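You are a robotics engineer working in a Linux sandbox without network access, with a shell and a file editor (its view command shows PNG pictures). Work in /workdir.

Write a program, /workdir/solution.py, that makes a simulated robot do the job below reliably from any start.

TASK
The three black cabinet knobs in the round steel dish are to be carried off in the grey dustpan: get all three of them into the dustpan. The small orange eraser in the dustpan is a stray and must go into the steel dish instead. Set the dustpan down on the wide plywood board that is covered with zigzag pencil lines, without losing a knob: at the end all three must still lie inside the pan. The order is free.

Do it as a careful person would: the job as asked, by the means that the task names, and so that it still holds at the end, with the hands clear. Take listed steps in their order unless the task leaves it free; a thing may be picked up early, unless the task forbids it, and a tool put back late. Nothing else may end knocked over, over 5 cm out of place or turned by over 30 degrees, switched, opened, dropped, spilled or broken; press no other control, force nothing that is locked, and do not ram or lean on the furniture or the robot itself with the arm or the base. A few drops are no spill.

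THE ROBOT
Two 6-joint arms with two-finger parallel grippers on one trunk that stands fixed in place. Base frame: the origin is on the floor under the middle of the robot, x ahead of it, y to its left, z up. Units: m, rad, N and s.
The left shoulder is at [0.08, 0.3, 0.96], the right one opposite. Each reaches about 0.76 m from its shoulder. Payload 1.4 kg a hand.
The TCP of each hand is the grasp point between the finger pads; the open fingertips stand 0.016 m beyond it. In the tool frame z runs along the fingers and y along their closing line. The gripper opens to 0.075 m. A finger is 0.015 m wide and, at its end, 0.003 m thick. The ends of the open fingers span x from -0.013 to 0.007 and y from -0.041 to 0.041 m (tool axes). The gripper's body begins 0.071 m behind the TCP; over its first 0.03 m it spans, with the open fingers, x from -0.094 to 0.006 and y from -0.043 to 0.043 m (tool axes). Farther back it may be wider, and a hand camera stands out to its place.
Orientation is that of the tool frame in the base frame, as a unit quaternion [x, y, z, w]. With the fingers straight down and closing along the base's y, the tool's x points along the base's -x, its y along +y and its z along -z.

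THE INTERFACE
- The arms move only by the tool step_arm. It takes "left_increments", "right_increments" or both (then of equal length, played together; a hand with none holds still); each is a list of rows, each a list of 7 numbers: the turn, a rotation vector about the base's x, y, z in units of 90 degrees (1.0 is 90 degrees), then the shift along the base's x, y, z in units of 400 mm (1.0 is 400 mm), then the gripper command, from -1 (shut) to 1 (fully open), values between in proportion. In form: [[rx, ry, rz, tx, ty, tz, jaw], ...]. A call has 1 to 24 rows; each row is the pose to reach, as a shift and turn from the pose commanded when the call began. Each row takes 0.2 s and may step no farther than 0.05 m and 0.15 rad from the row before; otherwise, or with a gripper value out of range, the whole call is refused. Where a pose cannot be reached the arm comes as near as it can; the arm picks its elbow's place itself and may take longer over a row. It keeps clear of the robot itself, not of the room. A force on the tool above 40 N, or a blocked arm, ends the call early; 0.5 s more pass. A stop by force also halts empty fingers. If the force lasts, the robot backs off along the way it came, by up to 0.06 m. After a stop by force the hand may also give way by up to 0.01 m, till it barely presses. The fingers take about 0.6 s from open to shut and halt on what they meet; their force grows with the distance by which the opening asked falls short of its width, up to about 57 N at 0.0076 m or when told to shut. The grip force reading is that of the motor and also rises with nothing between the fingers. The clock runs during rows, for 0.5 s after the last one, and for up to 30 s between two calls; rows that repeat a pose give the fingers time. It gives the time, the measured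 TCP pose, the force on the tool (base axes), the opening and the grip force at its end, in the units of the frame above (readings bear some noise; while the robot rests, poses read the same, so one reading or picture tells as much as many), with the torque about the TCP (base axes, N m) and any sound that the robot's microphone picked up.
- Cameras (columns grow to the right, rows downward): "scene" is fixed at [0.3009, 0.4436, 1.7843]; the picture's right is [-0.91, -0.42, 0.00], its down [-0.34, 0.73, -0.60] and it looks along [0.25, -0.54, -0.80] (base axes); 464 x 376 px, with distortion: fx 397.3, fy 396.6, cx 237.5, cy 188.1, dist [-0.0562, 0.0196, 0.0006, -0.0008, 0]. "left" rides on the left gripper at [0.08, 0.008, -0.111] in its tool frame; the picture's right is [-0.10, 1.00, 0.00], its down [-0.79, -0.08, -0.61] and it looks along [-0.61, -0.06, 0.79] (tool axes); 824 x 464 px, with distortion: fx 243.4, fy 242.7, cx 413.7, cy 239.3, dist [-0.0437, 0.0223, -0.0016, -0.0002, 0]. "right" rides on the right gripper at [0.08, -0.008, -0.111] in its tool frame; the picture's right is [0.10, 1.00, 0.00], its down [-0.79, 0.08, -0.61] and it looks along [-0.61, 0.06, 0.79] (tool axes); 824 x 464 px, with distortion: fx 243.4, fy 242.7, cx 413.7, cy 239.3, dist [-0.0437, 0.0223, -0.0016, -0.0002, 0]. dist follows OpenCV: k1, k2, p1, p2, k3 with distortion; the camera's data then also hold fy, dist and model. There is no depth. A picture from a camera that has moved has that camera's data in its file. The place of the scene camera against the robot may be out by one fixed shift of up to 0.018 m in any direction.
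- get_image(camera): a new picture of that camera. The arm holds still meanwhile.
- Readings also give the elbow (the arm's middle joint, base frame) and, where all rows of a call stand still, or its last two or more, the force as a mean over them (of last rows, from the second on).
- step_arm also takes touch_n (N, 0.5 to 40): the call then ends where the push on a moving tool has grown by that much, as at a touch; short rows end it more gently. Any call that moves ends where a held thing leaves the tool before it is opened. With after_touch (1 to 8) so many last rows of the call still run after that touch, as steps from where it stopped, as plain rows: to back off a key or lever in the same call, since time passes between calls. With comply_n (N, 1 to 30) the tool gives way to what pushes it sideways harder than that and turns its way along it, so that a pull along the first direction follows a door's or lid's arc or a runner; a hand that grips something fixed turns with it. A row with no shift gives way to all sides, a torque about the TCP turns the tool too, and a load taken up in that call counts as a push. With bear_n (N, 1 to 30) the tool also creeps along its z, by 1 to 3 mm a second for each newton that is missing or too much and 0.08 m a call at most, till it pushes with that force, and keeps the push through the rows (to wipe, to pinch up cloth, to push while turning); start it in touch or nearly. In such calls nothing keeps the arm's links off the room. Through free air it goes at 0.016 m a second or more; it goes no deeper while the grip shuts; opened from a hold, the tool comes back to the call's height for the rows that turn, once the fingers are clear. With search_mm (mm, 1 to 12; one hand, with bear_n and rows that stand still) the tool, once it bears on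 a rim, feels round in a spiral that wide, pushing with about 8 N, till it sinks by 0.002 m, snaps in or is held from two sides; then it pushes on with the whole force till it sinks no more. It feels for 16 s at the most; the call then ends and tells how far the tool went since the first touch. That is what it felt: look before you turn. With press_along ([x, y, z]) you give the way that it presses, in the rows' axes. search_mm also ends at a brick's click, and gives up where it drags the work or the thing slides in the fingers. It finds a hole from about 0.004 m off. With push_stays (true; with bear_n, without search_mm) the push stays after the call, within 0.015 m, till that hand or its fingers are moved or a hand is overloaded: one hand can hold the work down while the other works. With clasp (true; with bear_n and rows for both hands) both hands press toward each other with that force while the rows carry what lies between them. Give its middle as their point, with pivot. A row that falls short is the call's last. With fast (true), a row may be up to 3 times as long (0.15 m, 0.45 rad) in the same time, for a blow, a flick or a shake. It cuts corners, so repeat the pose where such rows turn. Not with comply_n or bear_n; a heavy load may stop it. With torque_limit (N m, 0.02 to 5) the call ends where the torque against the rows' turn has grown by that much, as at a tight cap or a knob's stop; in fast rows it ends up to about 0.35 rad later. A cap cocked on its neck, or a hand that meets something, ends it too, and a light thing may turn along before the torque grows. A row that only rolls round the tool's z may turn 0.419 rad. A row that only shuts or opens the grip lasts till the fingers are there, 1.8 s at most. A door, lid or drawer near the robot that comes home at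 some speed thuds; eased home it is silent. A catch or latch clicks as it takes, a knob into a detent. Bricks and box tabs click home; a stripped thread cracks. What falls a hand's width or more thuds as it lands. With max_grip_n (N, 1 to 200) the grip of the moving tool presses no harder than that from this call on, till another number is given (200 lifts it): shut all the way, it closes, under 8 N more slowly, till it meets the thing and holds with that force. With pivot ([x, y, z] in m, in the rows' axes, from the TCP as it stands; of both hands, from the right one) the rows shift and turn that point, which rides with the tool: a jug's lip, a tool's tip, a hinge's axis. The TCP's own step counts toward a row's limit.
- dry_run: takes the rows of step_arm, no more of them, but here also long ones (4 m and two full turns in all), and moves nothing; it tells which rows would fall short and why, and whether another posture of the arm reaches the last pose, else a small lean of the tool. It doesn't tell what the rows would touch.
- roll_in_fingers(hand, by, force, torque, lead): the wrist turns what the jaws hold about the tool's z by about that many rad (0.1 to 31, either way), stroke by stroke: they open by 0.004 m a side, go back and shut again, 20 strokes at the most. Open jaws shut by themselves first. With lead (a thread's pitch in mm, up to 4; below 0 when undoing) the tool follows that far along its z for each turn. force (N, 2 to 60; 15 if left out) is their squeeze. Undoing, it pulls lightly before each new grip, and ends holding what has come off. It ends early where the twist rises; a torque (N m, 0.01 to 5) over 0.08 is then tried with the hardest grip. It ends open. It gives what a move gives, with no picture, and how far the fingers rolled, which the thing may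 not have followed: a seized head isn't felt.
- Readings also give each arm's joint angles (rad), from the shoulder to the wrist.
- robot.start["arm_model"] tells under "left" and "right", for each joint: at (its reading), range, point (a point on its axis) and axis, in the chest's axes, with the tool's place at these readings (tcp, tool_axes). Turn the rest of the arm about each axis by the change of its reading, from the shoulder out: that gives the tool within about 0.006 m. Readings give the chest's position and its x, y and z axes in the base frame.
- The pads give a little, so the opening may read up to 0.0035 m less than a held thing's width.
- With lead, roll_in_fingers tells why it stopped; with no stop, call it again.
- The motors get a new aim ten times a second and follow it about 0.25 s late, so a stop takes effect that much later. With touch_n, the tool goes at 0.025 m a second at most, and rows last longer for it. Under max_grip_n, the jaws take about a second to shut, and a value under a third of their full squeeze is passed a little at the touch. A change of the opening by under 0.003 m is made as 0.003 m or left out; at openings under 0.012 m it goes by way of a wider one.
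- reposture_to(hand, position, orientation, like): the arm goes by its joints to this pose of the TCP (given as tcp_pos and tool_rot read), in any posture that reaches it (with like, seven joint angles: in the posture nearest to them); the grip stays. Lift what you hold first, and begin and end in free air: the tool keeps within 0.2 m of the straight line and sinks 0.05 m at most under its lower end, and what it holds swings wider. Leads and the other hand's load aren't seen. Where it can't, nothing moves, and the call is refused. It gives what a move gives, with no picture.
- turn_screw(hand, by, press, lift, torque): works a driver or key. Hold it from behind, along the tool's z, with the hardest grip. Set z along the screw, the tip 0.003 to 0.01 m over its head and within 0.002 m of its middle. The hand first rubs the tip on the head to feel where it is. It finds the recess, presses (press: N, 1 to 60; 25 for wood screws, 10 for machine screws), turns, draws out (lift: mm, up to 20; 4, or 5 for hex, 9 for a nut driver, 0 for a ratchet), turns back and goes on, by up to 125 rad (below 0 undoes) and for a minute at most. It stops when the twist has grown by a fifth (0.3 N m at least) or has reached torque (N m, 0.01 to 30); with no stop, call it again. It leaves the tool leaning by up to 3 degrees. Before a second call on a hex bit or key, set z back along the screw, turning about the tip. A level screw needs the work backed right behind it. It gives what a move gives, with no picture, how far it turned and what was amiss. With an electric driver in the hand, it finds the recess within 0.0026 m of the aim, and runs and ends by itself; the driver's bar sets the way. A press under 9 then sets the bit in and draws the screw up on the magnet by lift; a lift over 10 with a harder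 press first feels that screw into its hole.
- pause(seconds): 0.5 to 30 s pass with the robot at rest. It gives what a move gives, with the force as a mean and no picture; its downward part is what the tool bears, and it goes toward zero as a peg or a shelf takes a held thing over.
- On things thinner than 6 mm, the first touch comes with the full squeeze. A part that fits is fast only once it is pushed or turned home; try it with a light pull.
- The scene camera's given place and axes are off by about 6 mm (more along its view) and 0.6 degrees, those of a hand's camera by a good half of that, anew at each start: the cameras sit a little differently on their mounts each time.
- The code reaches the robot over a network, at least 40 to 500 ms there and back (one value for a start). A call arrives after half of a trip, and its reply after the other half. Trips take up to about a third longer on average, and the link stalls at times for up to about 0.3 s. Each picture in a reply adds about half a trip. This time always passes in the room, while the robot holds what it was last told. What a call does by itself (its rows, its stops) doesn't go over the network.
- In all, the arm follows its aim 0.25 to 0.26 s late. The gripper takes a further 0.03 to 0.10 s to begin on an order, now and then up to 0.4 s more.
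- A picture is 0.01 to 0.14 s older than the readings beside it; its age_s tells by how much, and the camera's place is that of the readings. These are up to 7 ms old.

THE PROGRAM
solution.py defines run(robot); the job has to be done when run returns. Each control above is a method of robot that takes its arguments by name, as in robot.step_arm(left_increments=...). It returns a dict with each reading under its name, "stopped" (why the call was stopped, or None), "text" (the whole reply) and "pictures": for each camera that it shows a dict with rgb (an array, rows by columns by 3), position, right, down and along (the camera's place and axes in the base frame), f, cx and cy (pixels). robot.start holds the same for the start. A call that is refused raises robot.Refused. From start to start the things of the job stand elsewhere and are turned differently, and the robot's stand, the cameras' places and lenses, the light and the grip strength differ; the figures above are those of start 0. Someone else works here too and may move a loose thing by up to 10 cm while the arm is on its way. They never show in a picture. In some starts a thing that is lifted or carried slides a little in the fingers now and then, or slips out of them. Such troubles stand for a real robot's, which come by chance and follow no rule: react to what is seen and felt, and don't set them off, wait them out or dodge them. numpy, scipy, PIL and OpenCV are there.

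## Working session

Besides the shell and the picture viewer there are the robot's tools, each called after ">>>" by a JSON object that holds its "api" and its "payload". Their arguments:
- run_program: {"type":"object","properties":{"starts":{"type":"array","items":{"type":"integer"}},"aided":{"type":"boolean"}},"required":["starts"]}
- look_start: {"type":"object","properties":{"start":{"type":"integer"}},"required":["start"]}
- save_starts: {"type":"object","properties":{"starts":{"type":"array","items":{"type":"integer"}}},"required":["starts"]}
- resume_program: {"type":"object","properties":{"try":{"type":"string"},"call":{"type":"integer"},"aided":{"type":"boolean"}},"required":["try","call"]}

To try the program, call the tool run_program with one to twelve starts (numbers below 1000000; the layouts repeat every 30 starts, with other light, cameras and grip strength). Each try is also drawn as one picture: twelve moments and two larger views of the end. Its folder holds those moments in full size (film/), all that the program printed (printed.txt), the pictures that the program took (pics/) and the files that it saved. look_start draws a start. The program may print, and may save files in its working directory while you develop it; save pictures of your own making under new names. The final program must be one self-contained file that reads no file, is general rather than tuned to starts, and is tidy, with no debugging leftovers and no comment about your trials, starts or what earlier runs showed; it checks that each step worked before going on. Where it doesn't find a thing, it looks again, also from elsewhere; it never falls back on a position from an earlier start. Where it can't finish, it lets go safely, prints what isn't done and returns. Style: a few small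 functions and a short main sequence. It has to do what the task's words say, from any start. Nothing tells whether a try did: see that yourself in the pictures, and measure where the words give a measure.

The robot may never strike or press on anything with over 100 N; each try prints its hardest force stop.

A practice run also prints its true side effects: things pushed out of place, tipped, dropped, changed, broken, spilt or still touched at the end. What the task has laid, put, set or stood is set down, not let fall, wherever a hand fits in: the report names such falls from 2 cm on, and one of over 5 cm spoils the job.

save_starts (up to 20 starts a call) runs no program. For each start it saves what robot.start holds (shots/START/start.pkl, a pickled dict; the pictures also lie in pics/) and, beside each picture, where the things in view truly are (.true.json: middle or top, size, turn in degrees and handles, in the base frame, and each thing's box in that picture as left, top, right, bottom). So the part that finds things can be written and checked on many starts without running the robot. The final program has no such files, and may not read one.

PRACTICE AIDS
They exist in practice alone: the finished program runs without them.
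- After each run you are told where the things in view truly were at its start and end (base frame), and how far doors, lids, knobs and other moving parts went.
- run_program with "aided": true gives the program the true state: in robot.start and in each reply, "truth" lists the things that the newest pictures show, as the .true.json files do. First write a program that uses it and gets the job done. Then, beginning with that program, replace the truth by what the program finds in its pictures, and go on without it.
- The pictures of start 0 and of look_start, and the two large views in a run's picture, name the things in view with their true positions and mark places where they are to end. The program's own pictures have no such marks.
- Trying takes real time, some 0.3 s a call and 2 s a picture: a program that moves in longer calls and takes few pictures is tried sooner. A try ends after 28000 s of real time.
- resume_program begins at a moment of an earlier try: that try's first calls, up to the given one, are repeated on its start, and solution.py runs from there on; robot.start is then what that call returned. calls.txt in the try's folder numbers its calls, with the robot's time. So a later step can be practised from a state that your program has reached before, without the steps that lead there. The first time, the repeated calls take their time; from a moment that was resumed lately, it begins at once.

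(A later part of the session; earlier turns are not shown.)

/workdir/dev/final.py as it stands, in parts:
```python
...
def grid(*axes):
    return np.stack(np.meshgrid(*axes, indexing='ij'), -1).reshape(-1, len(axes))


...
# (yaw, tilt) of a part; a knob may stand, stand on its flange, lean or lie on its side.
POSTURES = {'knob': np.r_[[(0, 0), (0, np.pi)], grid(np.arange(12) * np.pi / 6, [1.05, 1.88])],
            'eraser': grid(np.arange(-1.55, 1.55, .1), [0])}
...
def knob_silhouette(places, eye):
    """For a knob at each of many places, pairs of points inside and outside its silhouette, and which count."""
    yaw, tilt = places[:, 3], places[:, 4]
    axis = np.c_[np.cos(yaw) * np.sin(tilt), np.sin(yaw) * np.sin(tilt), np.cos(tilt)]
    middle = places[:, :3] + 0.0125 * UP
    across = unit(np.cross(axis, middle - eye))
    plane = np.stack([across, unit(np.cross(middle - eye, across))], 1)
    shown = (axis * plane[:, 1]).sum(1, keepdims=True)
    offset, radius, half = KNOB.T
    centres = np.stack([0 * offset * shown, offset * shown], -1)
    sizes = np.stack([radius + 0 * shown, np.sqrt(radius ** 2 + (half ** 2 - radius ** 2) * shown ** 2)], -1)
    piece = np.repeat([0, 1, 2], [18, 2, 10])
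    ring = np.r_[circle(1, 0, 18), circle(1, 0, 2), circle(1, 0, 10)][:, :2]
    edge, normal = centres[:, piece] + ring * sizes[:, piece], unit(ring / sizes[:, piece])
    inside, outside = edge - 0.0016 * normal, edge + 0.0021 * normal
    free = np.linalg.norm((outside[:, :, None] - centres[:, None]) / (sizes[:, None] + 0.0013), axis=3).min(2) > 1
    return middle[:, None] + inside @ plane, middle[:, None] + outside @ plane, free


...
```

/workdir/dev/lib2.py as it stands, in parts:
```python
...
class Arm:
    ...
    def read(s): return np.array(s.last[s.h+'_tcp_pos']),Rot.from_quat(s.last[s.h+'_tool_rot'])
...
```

```bash
cd /workdir/dev && export OMP_NUM_THREADS=1 OPENBLAS_NUM_THREADS=1 && python3 - <<'E'
s=open('final.py').read()
a=s.replace("grid(np.arange(12) * np.pi / 6, [1.05, 1.88])","grid(np.arange(24) * np.pi / 12, [1.05, 1.88])")
b=a.replace("inside, outside = edge - 0.0016 * normal, edge + 0.0021 * normal","inside, outside = edge - np.minimum(0.0016, sizes[:, piece]) * normal, edge + 0.0021 * normal")
assert a!=s and b!=a
open('fa.py','w').write(a); open('fb.py','w').write(b)
E
RUNS=$(cd ../runs; ls -d 017_start{12,15,21,26} 019_start6 020_*); (python3 t41.py fa $RUNS > oa.txt &  python3 t41.py fb $RUNS > ob.txt; wait); cat oa.txt ob.txt
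```

```text
upright 397 [0.   0.   0.   0.   0.71 0.76]
tipped pan [0.0, 0.0, 0.52, 0.52, 0.53, 0.54, 0.54, 0.55, 0.55, 0.55, 0.55, 0.55, 0.55, 0.56, 0.56, 0.57, 0.57, 0.58, 0.58, 0.59, 0.59, 0.61, 0.64, 0.64, 0.65, 0.65, 0.66, 0.67, 0.67, 0.67, 0.68, 0.68, 0.69, 0.71, 0.71, 0.71, 0.71, 0.71, 0.72, 0.72, 0.72, 0.72, 0.73, 0.73, 0.74, 0.75, 0.75, 0.75, 0.76, 0.79, 0.82, 0.82]
tipped dish []
tipped bench [0.0, 0.0, 0.0, 0.0, 0.0, 0.0, 0.0, 0.48, 0.57, 0.58, 0.59, 0.59, 0.6, 0.6, 0.6, 0.6]
upright called tipped 11 tipped called upright 2
027 [0.8, 0.8, 0.59, 0.8, 0.79, 0.54, 0.86, 0.79, 0.59]
false 0.54 [0.527, 0.011, 0.903, 4.001, 1.05] 020_start10 132 pan
false 0.52 [0.599, 0.016, 0.903, 0.0, 0.0] 020_start10 132 pan
false 0.48 [0.477, 0.437, 0.9, 0.0, 0.0] 017_start21 8 bench
false 0.48 [0.604, 0.291, 0.914, 0.0, 0.0] 020_start6 171 dish
false 0.48 [0.611, 0.067, 0.903, 0.0, 0.0] 020_start13 83 pan
false 0.47 [0.613, 0.069, 0.903, 0.0, 0.0] 020_start13 65 pan
false 0.47 [0.524, -0.336, 0.9, 0.0, 0.0] 017_start21 184 bench
false 0.47 [0.59, 0.087, 0.903, 0.0, 0.0] 019_start6 169 pan
false 0.47 [0.54, 0.211, 0.914, 0.0, 0.0] 017_start15 37 dish
false 0.47 [0.545, 0.216, 0.914, 0.0, 0.0] 017_start26 34 dish
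false 0.46 [0.59, 0.24, 0.914, 0.0, 0.0] 017_start26 73 dish
false 0.46 [0.613, 0.067, 0.903, 0.0, 0.0] 020_start13 113 pan
upright 397 [0.   0.   0.   0.   0.71 0.76]
tipped pan [0.0, 0.0, 0.52, 0.52, 0.53, 0.53, 0.53, 0.55, 0.55, 0.55, 0.55, 0.55, 0.55, 0.56, 0.56, 0.57, 0.57, 0.58, 0.58, 0.59, 0.6, 0.61, 0.63, 0.64, 0.65, 0.65, 0.66, 0.67, 0.67, 0.67, 0.68, 0.68, 0.69, 0.71, 0.71, 0.71, 0.71, 0.71, 0.72, 0.72, 0.72, 0.72, 0.73, 0.73, 0.74, 0.75, 0.75, 0.75, 0.76, 0.79, 0.82, 0.82]
tipped dish []
tipped bench [0.0, 0.0, 0.0, 0.0, 0.0, 0.0, 0.0, 0.48, 0.57, 0.58, 0.59, 0.59, 0.6, 0.6, 0.6, 0.6]
upright called tipped 11 tipped called upright 2
027 [0.8, 0.8, 0.6, 0.8, 0.79, 0.52, 0.86, 0.79, 0.59]
false 0.54 [0.527, 0.011, 0.903, 4.001, 1.05] 020_start10 132 pan
false 0.52 [0.599, 0.016, 0.903, 0.0, 0.0] 020_start10 132 pan
false 0.48 [0.477, 0.437, 0.9, 0.0, 0.0] 017_start21 8 bench
false 0.48 [0.604, 0.291, 0.914, 0.0, 0.0] 020_start6 171 dish
false 0.48 [0.611, 0.067, 0.903, 0.0, 0.0] 020_start13 83 pan
false 0.47 [0.613, 0.069, 0.903, 0.0, 0.0] 020_start13 65 pan
false 0.47 [0.524, -0.336, 0.9, 0.0, 0.0] 017_start21 184 bench
false 0.47 [0.59, 0.087, 0.903, 0.0, 0.0] 019_start6 169 pan
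false 0.47 [0.54, 0.211, 0.914, 0.0, 0.0] 017_start15 37 dish
false 0.47 [0.545, 0.216, 0.914, 0.0, 0.0] 017_start26 34 dish
false 0.46 [0.59, 0.24, 0.914, 0.0, 0.0] 017_start26 73 dish
false 0.46 [0.613, 0.067, 0.903, 0.0, 0.0] 020_start13 113 pan
```

```bash
cd /workdir && cp dev/final.py dev/final_v10.py && cp dev/fa.py dev/final.py && cp dev/final.py dev/final_v11.py && cp dev/final.py solution.py && awk 'length>120' solution.py | wc -l && grep -n "truth\|open(\|pickle" solution.py
```

```text
0
```

>>> {"api": "run_program", "payload": {"starts": [260,261,262,263,264,265,266,267,268,269,270,271]}}

```text
start 260: the program ran to its end; ended at 250 s after 176 calls; force stops 0; side effects: none; picture: runs/028_start260/film.png
truly, at the start (base frame, m): cabinet knob middle [0.54, 0.265, 0.926], turned 0.0 degrees; dustpan middle [0.598, 0.03, 0.932], turned -180.0 degrees; cabinet knob middle [0.54, 0.215, 0.926], turned 0.0 degrees; eraser middle [0.6, 0.1, 0.909], turned 0.0 degrees; steel parts dish middle [0.565, 0.24, 0.921], turned 0.0 degrees; cabinet knob middle [0.59, 0.24, 0.926], turned 0.0 degrees; dustpan top [0.56, 0.03, 0.905], turned -180.0 degrees; penciled shelf panel middle [0.591, -0.326, 0.909], turned 74.0 degrees; second nail middle [0.798, -0.134, 0.958], slid to 0.0 (shut 0.0, open 0.026)
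truly, at the end (base frame, m): cabinet knob middle [0.605, -0.316, 0.934], turned -5.0 degrees; dustpan middle [0.61, -0.338, 0.95], turned 162.0 degrees; cabinet knob middle [0.583, -0.362, 0.934], turned -82.0 degrees; eraser middle [0.568, 0.237, 0.92], turned -6.0 degrees; steel parts dish middle [0.565, 0.24, 0.921], turned 0.0 degrees; cabinet knob middle [0.537, -0.392, 0.934], turned -47.0 degrees; dustpan top [0.574, -0.326, 0.923], turned 162.0 degrees; penciled shelf panel middle [0.591, -0.326, 0.909], turned 74.0 degrees; vise handle middle [0.417, 0.75, 0.946], turned to -0.0 degrees (shut 0.0, open 360.0); vise jaw middle [0.526, 0.75, 0.961], slid to 0.05 (shut 0.0, open 0.08)
truly, parts that move: second nail slides from 0 (shut) to 26 (open) mm: 0 at the start, 0 to 0 on the way, 0 at the end; second cleat screw slides from 0 (shut) to 24 (open) mm: 0 at the start, 0 to 0 on the way, 0 at the end; first cleat screw slides from 0 (shut) to 24 (open) mm: 0 at the start, 0 to 0 on the way, 0 at the end; first nail slides from 0 (shut) to 26 (open) mm: 0 at the start, 0 to 0 on the way, 0 at the end; cordless drill chuck turns from 0 (shut) to 360 (open) degrees: 0 at the start, 0 to 0 on the way, 0 at the end; cordless drill trigger slides from 0 (shut) to 8 (open) mm: -0 at the start, -0 to -0 on the way, -0 at the end; vise handle turns from 0 (shut) to 360 (open) degrees: -0 at the start, -0 to -0 on the way, -0 at the end; vise jaw slides from 0 (shut) to 80 (open) mm: 50 at the start, 50 to 50 on the way, 50 at the end

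start 261: the program ran to its end; ended at 199 s after 177 calls; force stops 0; side effects: none; picture: runs/028_start261/film.png
truly, at the start (base frame, m): cabinet knob middle [0.59, 0.315, 0.926], turned 0.0 degrees; dustpan middle [0.648, 0.08, 0.932], turned -180.0 degrees; cabinet knob middle [0.59, 0.265, 0.926], turned 0.0 degrees; eraser middle [0.65, 0.15, 0.909], turned 0.0 degrees; steel parts dish middle [0.615, 0.29, 0.921], turned 0.0 degrees; cabinet knob middle [0.64, 0.29, 0.926], turned 0.0 degrees; dustpan top [0.61, 0.08, 0.905], turned -180.0 degrees; penciled shelf panel middle [0.669, -0.257, 0.909], turned -94.0 degrees
truly, at the end (base frame, m): cabinet knob middle [0.612, -0.286, 0.934], turned -12.0 degrees; dustpan middle [0.691, -0.269, 0.95], turned 163.0 degrees; cabinet knob middle [0.65, -0.246, 0.934], turned -61.0 degrees; eraser middle [0.615, 0.29, 0.92], turned -1.0 degrees; steel parts dish middle [0.615, 0.29, 0.921], turned 0.0 degrees; cabinet knob middle [0.64, -0.203, 0.934], turned -35.0 degrees; dustpan top [0.655, -0.258, 0.923], turned 163.0 degrees; penciled shelf panel middle [0.669, -0.257, 0.909], turned -94.0 degrees
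truly, parts that move: first cleat screw slides from 0 (shut) to 24 (open) mm: 0 at the start, 0 to 0 on the way, 0 at the end; second cleat screw slides from 0 (shut) to 24 (open) mm: 0 at the start, 0 to 0 on the way, 0 at the end; first nail slides from 0 (shut) to 26 (open) mm: 0 at the start, 0 to 0 on the way, 0 at the end; cordless drill chuck turns from 0 (shut) to 360 (open) degrees: 0 at the start, 0 to 0 on the way, 0 at the end; second nail slides from 0 (shut) to 26 (open) mm: 0 at the start, 0 to 0 on the way, 0 at the end

start 262: the program ran to its end; ended at 196 s after 167 calls; force stops 0; side effects: none; picture: runs/028_start262/film.png
truly, at the start (base frame, m): cabinet knob middle [0.54, 0.265, 0.926], turned 0.0 degrees; dustpan middle [0.598, 0.03, 0.932], turned -180.0 degrees; cabinet knob middle [0.54, 0.215, 0.926], turned 0.0 degrees; eraser middle [0.6, 0.1, 0.909], turned 0.0 degrees; steel parts dish middle [0.565, 0.24, 0.921], turned 0.0 degrees; cabinet knob middle [0.59, 0.24, 0.926], turned 0.0 degrees; dustpan top [0.56, 0.03, 0.905], turned -180.0 degrees; penciled shelf panel middle [0.635, -0.395, 0.909], turned -19.0 degrees; second nail middle [0.798, -0.134, 0.958], slid to 0.0 (shut 0.0, open 0.026)
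truly, at the end (base frame, m): cabinet knob middle [0.645, -0.385, 0.934], turned 2.0 degrees; dustpan middle [0.654, -0.408, 0.95], turned 162.0 degrees; cabinet knob middle [0.603, -0.446, 0.934], turned -93.0 degrees; eraser middle [0.572, 0.238, 0.92], turned -6.0 degrees; steel parts dish middle [0.565, 0.24, 0.921], turned 0.0 degrees; cabinet knob middle [0.591, -0.4, 0.934], turned -42.0 degrees; dustpan top [0.618, -0.397, 0.923], turned 162.0 degrees; penciled shelf panel middle [0.635, -0.395, 0.909], turned -19.0 degrees; vise jaw middle [0.526, 0.75, 0.961], slid to 0.05 (shut 0.0, open 0.08)
truly, parts that move: second nail slides from 0 (shut) to 26 (open) mm: 0 at the start, 0 to 0 on the way, 0 at the end; second cleat screw slides from 0 (shut) to 24 (open) mm: 0 at the start, 0 to 0 on the way, 0 at the end; first cleat screw slides from 0 (shut) to 24 (open) mm: 0 at the start, 0 to 0 on the way, 0 at the end; first nail slides from 0 (shut) to 26 (open) mm: 0 at the start, 0 to 0 on the way, 0 at the end; cordless drill chuck turns from 0 (shut) to 360 (open) degrees: 0 at the start, 0 to 0 on the way, 0 at the end; cordless drill trigger slides from 0 (shut) to 8 (open) mm: -0 at the start, -0 to -0 on the way, -0 at the end; vise handle turns from 0 (shut) to 360 (open) degrees: -0 at the start, -0 to -0 on the way, -0 at the end; vise jaw slides from 0 (shut) to 80 (open) mm: 50 at the start, 50 to 50 on the way, 50 at the end

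start 263: the program ran to its end; ended at 196 s after 168 calls; force stops 0; side effects: none; picture: runs/028_start263/film.png
truly, at the start (base frame, m): cabinet knob middle [0.54, 0.265, 0.926], turned 0.0 degrees; dustpan middle [0.598, 0.03, 0.932], turned -180.0 degrees; cabinet knob middle [0.54, 0.215, 0.926], turned 0.0 degrees; eraser middle [0.6, 0.1, 0.909], turned 0.0 degrees; steel parts dish middle [0.565, 0.24, 0.921], turned 0.0 degrees; cabinet knob middle [0.59, 0.24, 0.926], turned 0.0 degrees; dustpan top [0.56, 0.03, 0.905], turned -180.0 degrees; penciled shelf panel middle [0.657, -0.358, 0.909], turned -13.0 degrees; second nail middle [0.798, -0.134, 0.958], slid to 0.0 (shut 0.0, open 0.026)
truly, at the end (base frame, m): cabinet knob middle [0.599, -0.4, 0.934], turned -5.0 degrees; dustpan middle [0.678, -0.371, 0.95], turned 162.0 degrees; cabinet knob middle [0.655, -0.372, 0.934], turned -79.0 degrees; eraser middle [0.569, 0.239, 0.92], turned -6.0 degrees; steel parts dish middle [0.565, 0.24, 0.921], turned 0.0 degrees; cabinet knob middle [0.609, -0.352, 0.934], turned -41.0 degrees; dustpan top [0.642, -0.359, 0.923], turned 162.0 degrees; penciled shelf panel middle [0.657, -0.358, 0.909], turned -13.0 degrees; vise jaw middle [0.526, 0.75, 0.961], slid to 0.05 (shut 0.0, open 0.08); first cleat screw middle [0.825, 0.273, 0.945], slid to 0.0 (shut 0.0, open 0.024)
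truly, parts that move: second nail slides from 0 (shut) to 26 (open) mm: 0 at the start, 0 to 0 on the way, 0 at the end; second cleat screw slides from 0 (shut) to 24 (open) mm: 0 at the start, 0 to 0 on the way, 0 at the end; first cleat screw slides from 0 (shut) to 24 (open) mm: 0 at the start, 0 to 0 on the way, 0 at the end; first nail slides from 0 (shut) to 26 (open) mm: 0 at the start, 0 to 0 on the way, 0 at the end; cordless drill chuck turns from 0 (shut) to 360 (open) degrees: 0 at the start, 0 to 0 on the way, 0 at the end; cordless drill trigger slides from 0 (shut) to 8 (open) mm: -0 at the start, -0 to -0 on the way, -0 at the end; vise jaw slides from 0 (shut) to 80 (open) mm: 50 at the start, 50 to 50 on the way, 50 at the end

start 264: the program ran to its end; ended at 234 s after 181 calls; force stops 0; side effects: none; picture: runs/028_start264/film.png
truly, at the start (base frame, m): cabinet knob middle [0.59, 0.315, 0.926], turned 0.0 degrees; dustpan middle [0.648, 0.08, 0.932], turned -180.0 degrees; cabinet knob middle [0.59, 0.265, 0.926], turned 0.0 degrees; eraser middle [0.65, 0.15, 0.909], turned 0.0 degrees; steel parts dish middle [0.615, 0.29, 0.921], turned 0.0 degrees; cabinet knob middle [0.64, 0.29, 0.926], turned 0.0 degrees; dustpan top [0.61, 0.08, 0.905], turned -180.0 degrees; penciled shelf panel middle [0.634, -0.328, 0.909], turned 75.0 degrees
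truly, at the end (base frame, m): cabinet knob middle [0.576, -0.369, 0.934], turned -13.0 degrees; dustpan middle [0.657, -0.344, 0.95], turned 162.0 degrees; cabinet knob middle [0.624, -0.333, 0.934], turned -62.0 degrees; eraser middle [0.62, 0.284, 0.92], turned 1.0 degrees; steel parts dish middle [0.615, 0.29, 0.921], turned 0.0 degrees; cabinet knob middle [0.596, -0.288, 0.935], turned -49.0 degrees; dustpan top [0.622, -0.332, 0.923], turned 162.0 degrees; penciled shelf panel middle [0.634, -0.328, 0.909], turned 75.0 degrees
truly, parts that move: first cleat screw slides from 0 (shut) to 24 (open) mm: 0 at the start, 0 to 0 on the way, 0 at the end; cordless drill chuck turns from 0 (shut) to 360 (open) degrees: 0 at the start, 0 to 0 on the way, 0 at the end; second cleat screw slides from 0 (shut) to 24 (open) mm: 0 at the start, 0 to 0 on the way, 0 at the end; first nail slides from 0 (shut) to 26 (open) mm: 0 at the start, 0 to 0 on the way, 0 at the end; second nail slides from 0 (shut) to 26 (open) mm: 0 at the start, 0 to 0 on the way, 0 at the end

start 265: the program ran to its end; ended at 233 s after 205 calls; force stops 0; side effects: none; picture: runs/028_start265/film.png
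truly, at the start (base frame, m): cabinet knob middle [0.54, 0.215, 0.926], turned 0.0 degrees; dustpan middle [0.598, -0.02, 0.932], turned -180.0 degrees; cabinet knob middle [0.54, 0.165, 0.926], turned 0.0 degrees; eraser middle [0.6, 0.05, 0.909], turned 0.0 degrees; steel parts dish middle [0.565, 0.19, 0.921], turned 0.0 degrees; cabinet knob middle [0.59, 0.19, 0.926], turned 0.0 degrees; dustpan top [0.56, -0.02, 0.905], turned -180.0 degrees; penciled shelf panel middle [0.567, -0.372, 0.909], turned -89.0 degrees; second nail middle [0.798, -0.184, 0.958], slid to 0.0 (shut 0.0, open 0.026); vise jaw middle [0.526, 0.7, 0.961], slid to 0.05 (shut 0.0, open 0.08); trim strip middle [0.795, -0.124, 0.941], turned -87.0 degrees; first cleat screw middle [0.825, 0.223, 0.945], slid to 0.0 (shut 0.0, open 0.024); pine batten middle [0.807, -0.12, 0.919], turned -94.0 degrees; cleat middle [0.819, 0.153, 0.927], turned -95.0 degrees
truly, at the end (base frame, m): cabinet knob middle [0.506, -0.39, 0.935], turned -10.0 degrees; dustpan middle [0.586, -0.385, 0.95], turned 162.0 degrees; cabinet knob middle [0.56, -0.362, 0.934], turned -85.0 degrees; eraser middle [0.568, 0.182, 0.92], turned -11.0 degrees; steel parts dish middle [0.565, 0.19, 0.921], turned 0.0 degrees; cabinet knob middle [0.527, -0.324, 0.935], turned -37.0 degrees; dustpan top [0.55, -0.373, 0.923], turned 162.0 degrees; penciled shelf panel middle [0.567, -0.372, 0.909], turned -89.0 degrees; vise jaw middle [0.526, 0.7, 0.961], slid to 0.05 (shut 0.0, open 0.08); cordless drill chuck middle [0.848, 0.46, 1.102], turned to 0.0 degrees (shut 0.0, open 360.0)
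truly, parts that move: second nail slides from 0 (shut) to 26 (open) mm: 0 at the start, 0 to 0 on the way, 0 at the end; vise jaw slides from 0 (shut) to 80 (open) mm: 50 at the start, 50 to 50 on the way, 50 at the end; first cleat screw slides from 0 (shut) to 24 (open) mm: 0 at the start, 0 to 0 on the way, 0 at the end; second cleat screw slides from 0 (shut) to 24 (open) mm: 0 at the start, 0 to 0 on the way, 0 at the end; first nail slides from 0 (shut) to 26 (open) mm: 0 at the start, 0 to 0 on the way, 0 at the end; cordless drill chuck turns from 0 (shut) to 360 (open) degrees: 0 at the start, 0 to 0 on the way, 0 at the end; cordless drill trigger slides from 0 (shut) to 8 (open) mm: -0 at the start, -0 to -0 on the way, -0 at the end

start 266: the program ran to its end; ended at 212 s after 168 calls; force stops 0; side effects: none; picture: runs/028_start266/film.png
truly, at the start (base frame, m): cabinet knob middle [0.54, 0.265, 0.926], turned 0.0 degrees; dustpan middle [0.598, 0.03, 0.932], turned -180.0 degrees; cabinet knob middle [0.54, 0.215, 0.926], turned 0.0 degrees; eraser middle [0.6, 0.1, 0.909], turned 0.0 degrees; steel parts dish middle [0.565, 0.24, 0.921], turned 0.0 degrees; cabinet knob middle [0.59, 0.24, 0.926], turned 0.0 degrees; dustpan top [0.56, 0.03, 0.905], turned -180.0 degrees; penciled shelf panel middle [0.57, -0.277, 0.909], turned 80.0 degrees; second nail middle [0.798, -0.134, 0.958], slid to 0.0 (shut 0.0, open 0.026)
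truly, at the end (base frame, m): cabinet knob middle [0.534, -0.324, 0.934], turned -6.0 degrees; dustpan middle [0.592, -0.289, 0.95], turned 161.0 degrees; cabinet knob middle [0.577, -0.285, 0.934], turned -79.0 degrees; eraser middle [0.569, 0.237, 0.92], turned -7.0 degrees; steel parts dish middle [0.565, 0.24, 0.921], turned 0.0 degrees; cabinet knob middle [0.532, -0.271, 0.934], turned -41.0 degrees; dustpan top [0.556, -0.277, 0.923], turned 161.0 degrees; penciled shelf panel middle [0.57, -0.277, 0.909], turned 80.0 degrees; vise jaw middle [0.526, 0.75, 0.961], slid to 0.05 (shut 0.0, open 0.08)
truly, parts that move: second nail slides from 0 (shut) to 26 (open) mm: 0 at the start, 0 to 0 on the way, 0 at the end; second cleat screw slides from 0 (shut) to 24 (open) mm: 0 at the start, 0 to 0 on the way, 0 at the end; first cleat screw slides from 0 (shut) to 24 (open) mm: 0 at the start, 0 to 0 on the way, 0 at the end; first nail slides from 0 (shut) to 26 (open) mm: 0 at the start, 0 to 0 on the way, 0 at the end; cordless drill chuck turns from 0 (shut) to 360 (open) degrees: 0 at the start, 0 to 0 on the way, 0 at the end; cordless drill trigger slides from 0 (shut) to 8 (open) mm: -0 at the start, -0 to -0 on the way, -0 at the end; vise handle turns from 0 (shut) to 360 (open) degrees: -0 at the start, -0 to -0 on the way, -0 at the end; vise jaw slides from 0 (shut) to 80 (open) mm: 50 at the start, 50 to 50 on the way, 50 at the end

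start 267: the program ran to its end; ended at 240 s after 188 calls; force stops 0; side effects: none; picture: runs/028_start267/film.png
truly, at the start (base frame, m): cabinet knob middle [0.54, 0.265, 0.926], turned 0.0 degrees; dustpan middle [0.598, 0.03, 0.932], turned -180.0 degrees; cabinet knob middle [0.54, 0.215, 0.926], turned 0.0 degrees; eraser middle [0.6, 0.1, 0.909], turned 0.0 degrees; steel parts dish middle [0.565, 0.24, 0.921], turned 0.0 degrees; cabinet knob middle [0.59, 0.24, 0.926], turned 0.0 degrees; dustpan top [0.56, 0.03, 0.905], turned -180.0 degrees; penciled shelf panel middle [0.634, -0.341, 0.909], turned 15.0 degrees; second nail middle [0.798, -0.134, 0.958], slid to 0.0 (shut 0.0, open 0.026)
truly, at the end (base frame, m): cabinet knob middle [0.646, -0.327, 0.934], turned -37.0 degrees; dustpan middle [0.654, -0.353, 0.95], turned 162.0 degrees; cabinet knob middle [0.63, -0.383, 0.934], turned -91.0 degrees; eraser middle [0.57, 0.237, 0.92], turned -7.0 degrees; steel parts dish middle [0.565, 0.24, 0.921], turned 0.0 degrees; cabinet knob middle [0.573, -0.378, 0.934], turned -46.0 degrees; dustpan top [0.618, -0.341, 0.923], turned 162.0 degrees; penciled shelf panel middle [0.634, -0.341, 0.909], turned 15.0 degrees; vise handle middle [0.417, 0.75, 0.946], turned to -0.0 degrees (shut 0.0, open 360.0); vise jaw middle [0.526, 0.75, 0.961], slid to 0.05 (shut 0.0, open 0.08)
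truly, parts that move: second nail slides from 0 (shut) to 26 (open) mm: 0 at the start, 0 to 0 on the way, 0 at the end; second cleat screw slides from 0 (shut) to 24 (open) mm: 0 at the start, 0 to 0 on the way, 0 at the end; first cleat screw slides from 0 (shut) to 24 (open) mm: 0 at the start, 0 to 0 on the way, 0 at the end; first nail slides from 0 (shut) to 26 (open) mm: 0 at the start, 0 to 0 on the way, 0 at the end; cordless drill chuck turns from 0 (shut) to 360 (open) degrees: 0 at the start, 0 to 0 on the way, 0 at the end; cordless drill trigger slides from 0 (shut) to 8 (open) mm: -0 at the start, -0 to -0 on the way, -0 at the end; vise handle turns from 0 (shut) to 360 (open) degrees: -0 at the start, -0 to -0 on the way, -0 at the end; vise jaw slides from 0 (shut) to 80 (open) mm: 50 at the start, 50 to 50 on the way, 50 at the end

start 268: the program ran to its end; ended at 176 s after 173 calls; force stops 0; side effects: none; picture: runs/028_start268/film.png
truly, at the start (base frame, m): cabinet knob middle [0.54, 0.265, 0.926], turned 0.0 degrees; dustpan middle [0.598, 0.03, 0.932], turned -180.0 degrees; cabinet knob middle [0.54, 0.215, 0.926], turned 0.0 degrees; eraser middle [0.6, 0.1, 0.909], turned 0.0 degrees; steel parts dish middle [0.565, 0.24, 0.921], turned 0.0 degrees; cabinet knob middle [0.59, 0.24, 0.926], turned 0.0 degrees; dustpan top [0.56, 0.03, 0.905], turned -180.0 degrees; penciled shelf panel middle [0.654, -0.349, 0.909], turned 168.0 degrees; first cleat screw middle [0.825, 0.273, 0.945], slid to 0.0 (shut 0.0, open 0.024); cleat middle [0.819, 0.203, 0.927], turned -95.0 degrees; second nail middle [0.798, -0.134, 0.958], slid to 0.0 (shut 0.0, open 0.026)
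truly, at the end (base frame, m): cabinet knob middle [0.597, -0.406, 0.934], turned -6.0 degrees; dustpan middle [0.678, -0.364, 0.95], turned 162.0 degrees; cabinet knob middle [0.636, -0.37, 0.934], turned -80.0 degrees; eraser middle [0.566, 0.239, 0.92], turned -6.0 degrees; steel parts dish middle [0.565, 0.24, 0.921], turned 0.0 degrees; cabinet knob middle [0.624, -0.313, 0.934], turned -38.0 degrees; dustpan top [0.642, -0.353, 0.923], turned 162.0 degrees; penciled shelf panel middle [0.654, -0.349, 0.909], turned 168.0 degrees; vise handle middle [0.417, 0.75, 0.946], turned to -0.0 degrees (shut 0.0, open 360.0); vise jaw middle [0.526, 0.75, 0.961], slid to 0.05 (shut 0.0, open 0.08)
truly, parts that move: first cleat screw slides from 0 (shut) to 24 (open) mm: 0 at the start, 0 to 0 on the way, 0 at the end; second nail slides from 0 (shut) to 26 (open) mm: 0 at the start, 0 to 0 on the way, 0 at the end; second cleat screw slides from 0 (shut) to 24 (open) mm: 0 at the start, 0 to 0 on the way, 0 at the end; first nail slides from 0 (shut) to 26 (open) mm: 0 at the start, 0 to 0 on the way, 0 at the end; cordless drill chuck turns from 0 (shut) to 360 (open) degrees: 0 at the start, 0 to 0 on the way, 0 at the end; cordless drill trigger slides from 0 (shut) to 8 (open) mm: -0 at the start, -0 to -0 on the way, -0 at the end; vise handle turns from 0 (shut) to 360 (open) degrees: -0 at the start, -0 to -0 on the way, -0 at the end; vise jaw slides from 0 (shut) to 80 (open) mm: 50 at the start, 50 to 50 on the way, 50 at the end

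start 269: the program ran to its end; ended at 254 s after 179 calls; force stops 0; side effects: none; picture: runs/028_start269/film.png
truly, at the start (base frame, m): cabinet knob middle [0.54, 0.215, 0.926], turned 0.0 degrees; dustpan middle [0.598, -0.02, 0.932], turned -180.0 degrees; cabinet knob middle [0.54, 0.165, 0.926], turned 0.0 degrees; eraser middle [0.6, 0.05, 0.909], turned 0.0 degrees; steel parts dish middle [0.565, 0.19, 0.921], turned 0.0 degrees; cabinet knob middle [0.59, 0.19, 0.926], turned 0.0 degrees; dustpan top [0.56, -0.02, 0.905], turned -180.0 degrees; penciled shelf panel middle [0.637, -0.309, 0.909], turned -89.0 degrees; vise handle middle [0.417, 0.7, 0.946], turned to -0.0 degrees (shut 0.0, open 360.0); second nail middle [0.798, -0.184, 0.958], slid to 0.0 (shut 0.0, open 0.026); vise jaw middle [0.526, 0.7, 0.961], slid to 0.05 (shut 0.0, open 0.08); trim strip middle [0.795, -0.124, 0.941], turned -87.0 degrees; first cleat screw middle [0.825, 0.223, 0.945], slid to 0.0 (shut 0.0, open 0.024); pine batten middle [0.807, -0.12, 0.919], turned -94.0 degrees
truly, at the end (base frame, m): cabinet knob middle [0.572, -0.325, 0.935], turned -43.0 degrees; dustpan middle [0.655, -0.321, 0.95], turned 163.0 degrees; cabinet knob middle [0.617, -0.299, 0.934], turned -77.0 degrees; eraser middle [0.567, 0.185, 0.92], turned -11.0 degrees; steel parts dish middle [0.565, 0.19, 0.921], turned 0.0 degrees; cabinet knob middle [0.596, -0.249, 0.935], turned -37.0 degrees; dustpan top [0.619, -0.31, 0.923], turned 163.0 degrees; penciled shelf panel middle [0.637, -0.309, 0.909], turned -89.0 degrees; vise handle middle [0.417, 0.7, 0.946], turned to -0.0 degrees (shut 0.0, open 360.0); vise jaw middle [0.526, 0.7, 0.961], slid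 to 0.05 (shut 0.0, open 0.08); second nail middle [0.798, -0.184, 0.958], slid to 0.0 (shut 0.0, open 0.026)
truly, parts that move: vise handle turns from 0 (shut) to 360 (open) degrees: -0 at the start, -0 to -0 on the way, -0 at the end; second nail slides from 0 (shut) to 26 (open) mm: 0 at the start, 0 to 0 on the way, 0 at the end; vise jaw slides from 0 (shut) to 80 (open) mm: 50 at the start, 50 to 50 on the way, 50 at the end; first cleat screw slides from 0 (shut) to 24 (open) mm: 0 at the start, 0 to 0 on the way, 0 at the end; second cleat screw slides from 0 (shut) to 24 (open) mm: 0 at the start, 0 to 0 on the way, 0 at the end; first nail slides from 0 (shut) to 26 (open) mm: 0 at the start, 0 to 0 on the way, 0 at the end; cordless drill chuck turns from 0 (shut) to 360 (open) degrees: 0 at the start, 0 to 0 on the way, 0 at the end; cordless drill trigger slides from 0 (shut) to 8 (open) mm: -0 at the start, -0 to -0 on the way, -0 at the end

start 270: the program ran to its end; ended at 227 s after 160 calls; force stops 0; side effects: none; picture: runs/028_start270/film.png
truly, at the start (base frame, m): cabinet knob middle [0.54, 0.265, 0.926], turned 0.0 degrees; dustpan middle [0.598, 0.03, 0.932], turned -180.0 degrees; cabinet knob middle [0.54, 0.215, 0.926], turned 0.0 degrees; eraser middle [0.6, 0.1, 0.909], turned 0.0 degrees; steel parts dish middle [0.565, 0.24, 0.921], turned 0.0 degrees; cabinet knob middle [0.59, 0.24, 0.926], turned 0.0 degrees; dustpan top [0.56, 0.03, 0.905], turned -180.0 degrees; penciled shelf panel middle [0.598, -0.389, 0.909], turned -70.0 degrees; second nail middle [0.798, -0.134, 0.958], slid to 0.0 (shut 0.0, open 0.026)
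truly, at the end (base frame, m): cabinet knob middle [0.551, -0.434, 0.934], turned -13.0 degrees; dustpan middle [0.618, -0.4, 0.95], turned 163.0 degrees; cabinet knob middle [0.6, -0.416, 0.934], turned -80.0 degrees; eraser middle [0.567, 0.238, 0.92], turned -6.0 degrees; steel parts dish middle [0.565, 0.24, 0.921], turned 0.0 degrees; cabinet knob middle [0.569, -0.375, 0.934], turned -39.0 degrees; dustpan top [0.582, -0.389, 0.923], turned 163.0 degrees; penciled shelf panel middle [0.598, -0.389, 0.909], turned -70.0 degrees; vise jaw middle [0.526, 0.75, 0.961], slid to 0.05 (shut 0.0, open 0.08)
truly, parts that move: second nail slides from 0 (shut) to 26 (open) mm: 0 at the start, 0 to 0 on the way, 0 at the end; second cleat screw slides from 0 (shut) to 24 (open) mm: 0 at the start, 0 to 0 on the way, 0 at the end; first cleat screw slides from 0 (shut) to 24 (open) mm: 0 at the start, 0 to 0 on the way, 0 at the end; first nail slides from 0 (shut) to 26 (open) mm: 0 at the start, 0 to 0 on the way, 0 at the end; cordless drill chuck turns from 0 (shut) to 360 (open) degrees: 0 at the start, 0 to 0 on the way, 0 at the end; cordless drill trigger slides from 0 (shut) to 8 (open) mm: -0 at the start, -0 to -0 on the way, -0 at the end; vise handle turns from 0 (shut) to 360 (open) degrees: -0 at the start, -0 to -0 on the way, -0 at the end; vise jaw slides from 0 (shut) to 80 (open) mm: 50 at the start, 50 to 50 on the way, 50 at the end

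start 271: the program ran to its end; ended at 255 s after 186 calls; force stops 0; side effects: none; picture: runs/028_start271/film.png
truly, at the start (base frame, m): cabinet knob middle [0.54, 0.215, 0.926], turned 0.0 degrees; dustpan middle [0.598, -0.02, 0.932], turned -180.0 degrees; cabinet knob middle [0.54, 0.165, 0.926], turned 0.0 degrees; eraser middle [0.6, 0.05, 0.909], turned 0.0 degrees; steel parts dish middle [0.565, 0.19, 0.921], turned 0.0 degrees; cabinet knob middle [0.59, 0.19, 0.926], turned 0.0 degrees; dustpan top [0.56, -0.02, 0.905], turned -180.0 degrees; penciled shelf panel middle [0.583, -0.418, 0.909], turned 95.0 degrees; vise handle middle [0.417, 0.7, 0.946], turned to -0.0 degrees (shut 0.0, open 360.0); second nail middle [0.798, -0.184, 0.958], slid to 0.0 (shut 0.0, open 0.026); vise jaw middle [0.526, 0.7, 0.961], slid to 0.05 (shut 0.0, open 0.08); trim strip middle [0.795, -0.124, 0.941], turned -87.0 degrees; first cleat screw middle [0.825, 0.223, 0.945], slid to 0.0 (shut 0.0, open 0.024); pine batten middle [0.807, -0.12, 0.919], turned -94.0 degrees; cleat middle [0.819, 0.153, 0.927], turned -95.0 degrees
truly, at the end (base frame, m): cabinet knob middle [0.57, -0.422, 0.934], turned -6.0 degrees; dustpan middle [0.6, -0.429, 0.95], turned 163.0 degrees; cabinet knob middle [0.533, -0.462, 0.934], turned -82.0 degrees; eraser middle [0.572, 0.184, 0.92], turned -11.0 degrees; steel parts dish middle [0.565, 0.19, 0.921], turned 0.0 degrees; cabinet knob middle [0.538, -0.38, 0.935], turned -39.0 degrees; dustpan top [0.564, -0.418, 0.923], turned 163.0 degrees; penciled shelf panel middle [0.583, -0.418, 0.909], turned 95.0 degrees; vise handle middle [0.417, 0.7, 0.946], turned to -0.0 degrees (shut 0.0, open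 360.0); vise jaw middle [0.526, 0.7, 0.961], slid to 0.05 (shut 0.0, open 0.08); cordless drill chuck middle [0.848, 0.46, 1.102], turned to 0.0 degrees (shut 0.0, open 360.0)
truly, parts that move: vise handle turns from 0 (shut) to 360 (open) degrees: -0 at the start, -0 to -0 on the way, -0 at the end; second nail slides from 0 (shut) to 26 (open) mm: 0 at the start, 0 to 0 on the way, 0 at the end; vise jaw slides from 0 (shut) to 80 (open) mm: 50 at the start, 50 to 50 on the way, 50 at the end; first cleat screw slides from 0 (shut) to 24 (open) mm: 0 at the start, 0 to 0 on the way, 0 at the end; second cleat screw slides from 0 (shut) to 24 (open) mm: 0 at the start, 0 to 0 on the way, 0 at the end; first nail slides from 0 (shut) to 26 (open) mm: 0 at the start, 0 to 0 on the way, 0 at the end; cordless drill chuck turns from 0 (shut) to 360 (open) degrees: 0 at the start, 0 to 0 on the way, 0 at the end; cordless drill trigger slides from 0 (shut) to 8 (open) mm: -0 at the start, -0 to -0 on the way, -0 at the end
```

```bash
cd /workdir && for d in runs/028_*; do echo "$d: $(cat $d/printed.txt | tr '\n' '|')"; done; cd dev && cat ends.py && python3 ends.py 028; ls -la z.png
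```

```text
runs/028_start260: 
runs/028_start261: 
runs/028_start262: 
runs/028_start263: 
runs/028_start264: 
runs/028_start265: 
runs/028_start266: 
runs/028_start267: 
runs/028_start268: 
runs/028_start269: 
runs/028_start270: 
runs/028_start271: 
import glob,sys,cv2,numpy as np
ims=[]
for d in sorted(glob.glob(f'/workdir/runs/{sys.argv[1]}_start*')):
    f=sorted(glob.glob(d+'/film/*.png')); im=cv2.imread(d+'/film.png')[400:600,995:1245]
    im=cv2.resize(im,None,fx=1.5,fy=1.5,interpolation=cv2.INTER_CUBIC); cv2.putText(im,d[-3:],(4,16),0,.6,(255,255,255),2); ims.append(im)
while len(ims)%4: ims.append(0*ims[0])
cv2.imwrite('/workdir/dev/z.png',np.vstack([np.hstack(ims[k:k+4]) for k in range(0,len(ims),4)]))
-rw-r--r-- 1 agent agent 2242851 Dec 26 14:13 z.png
```

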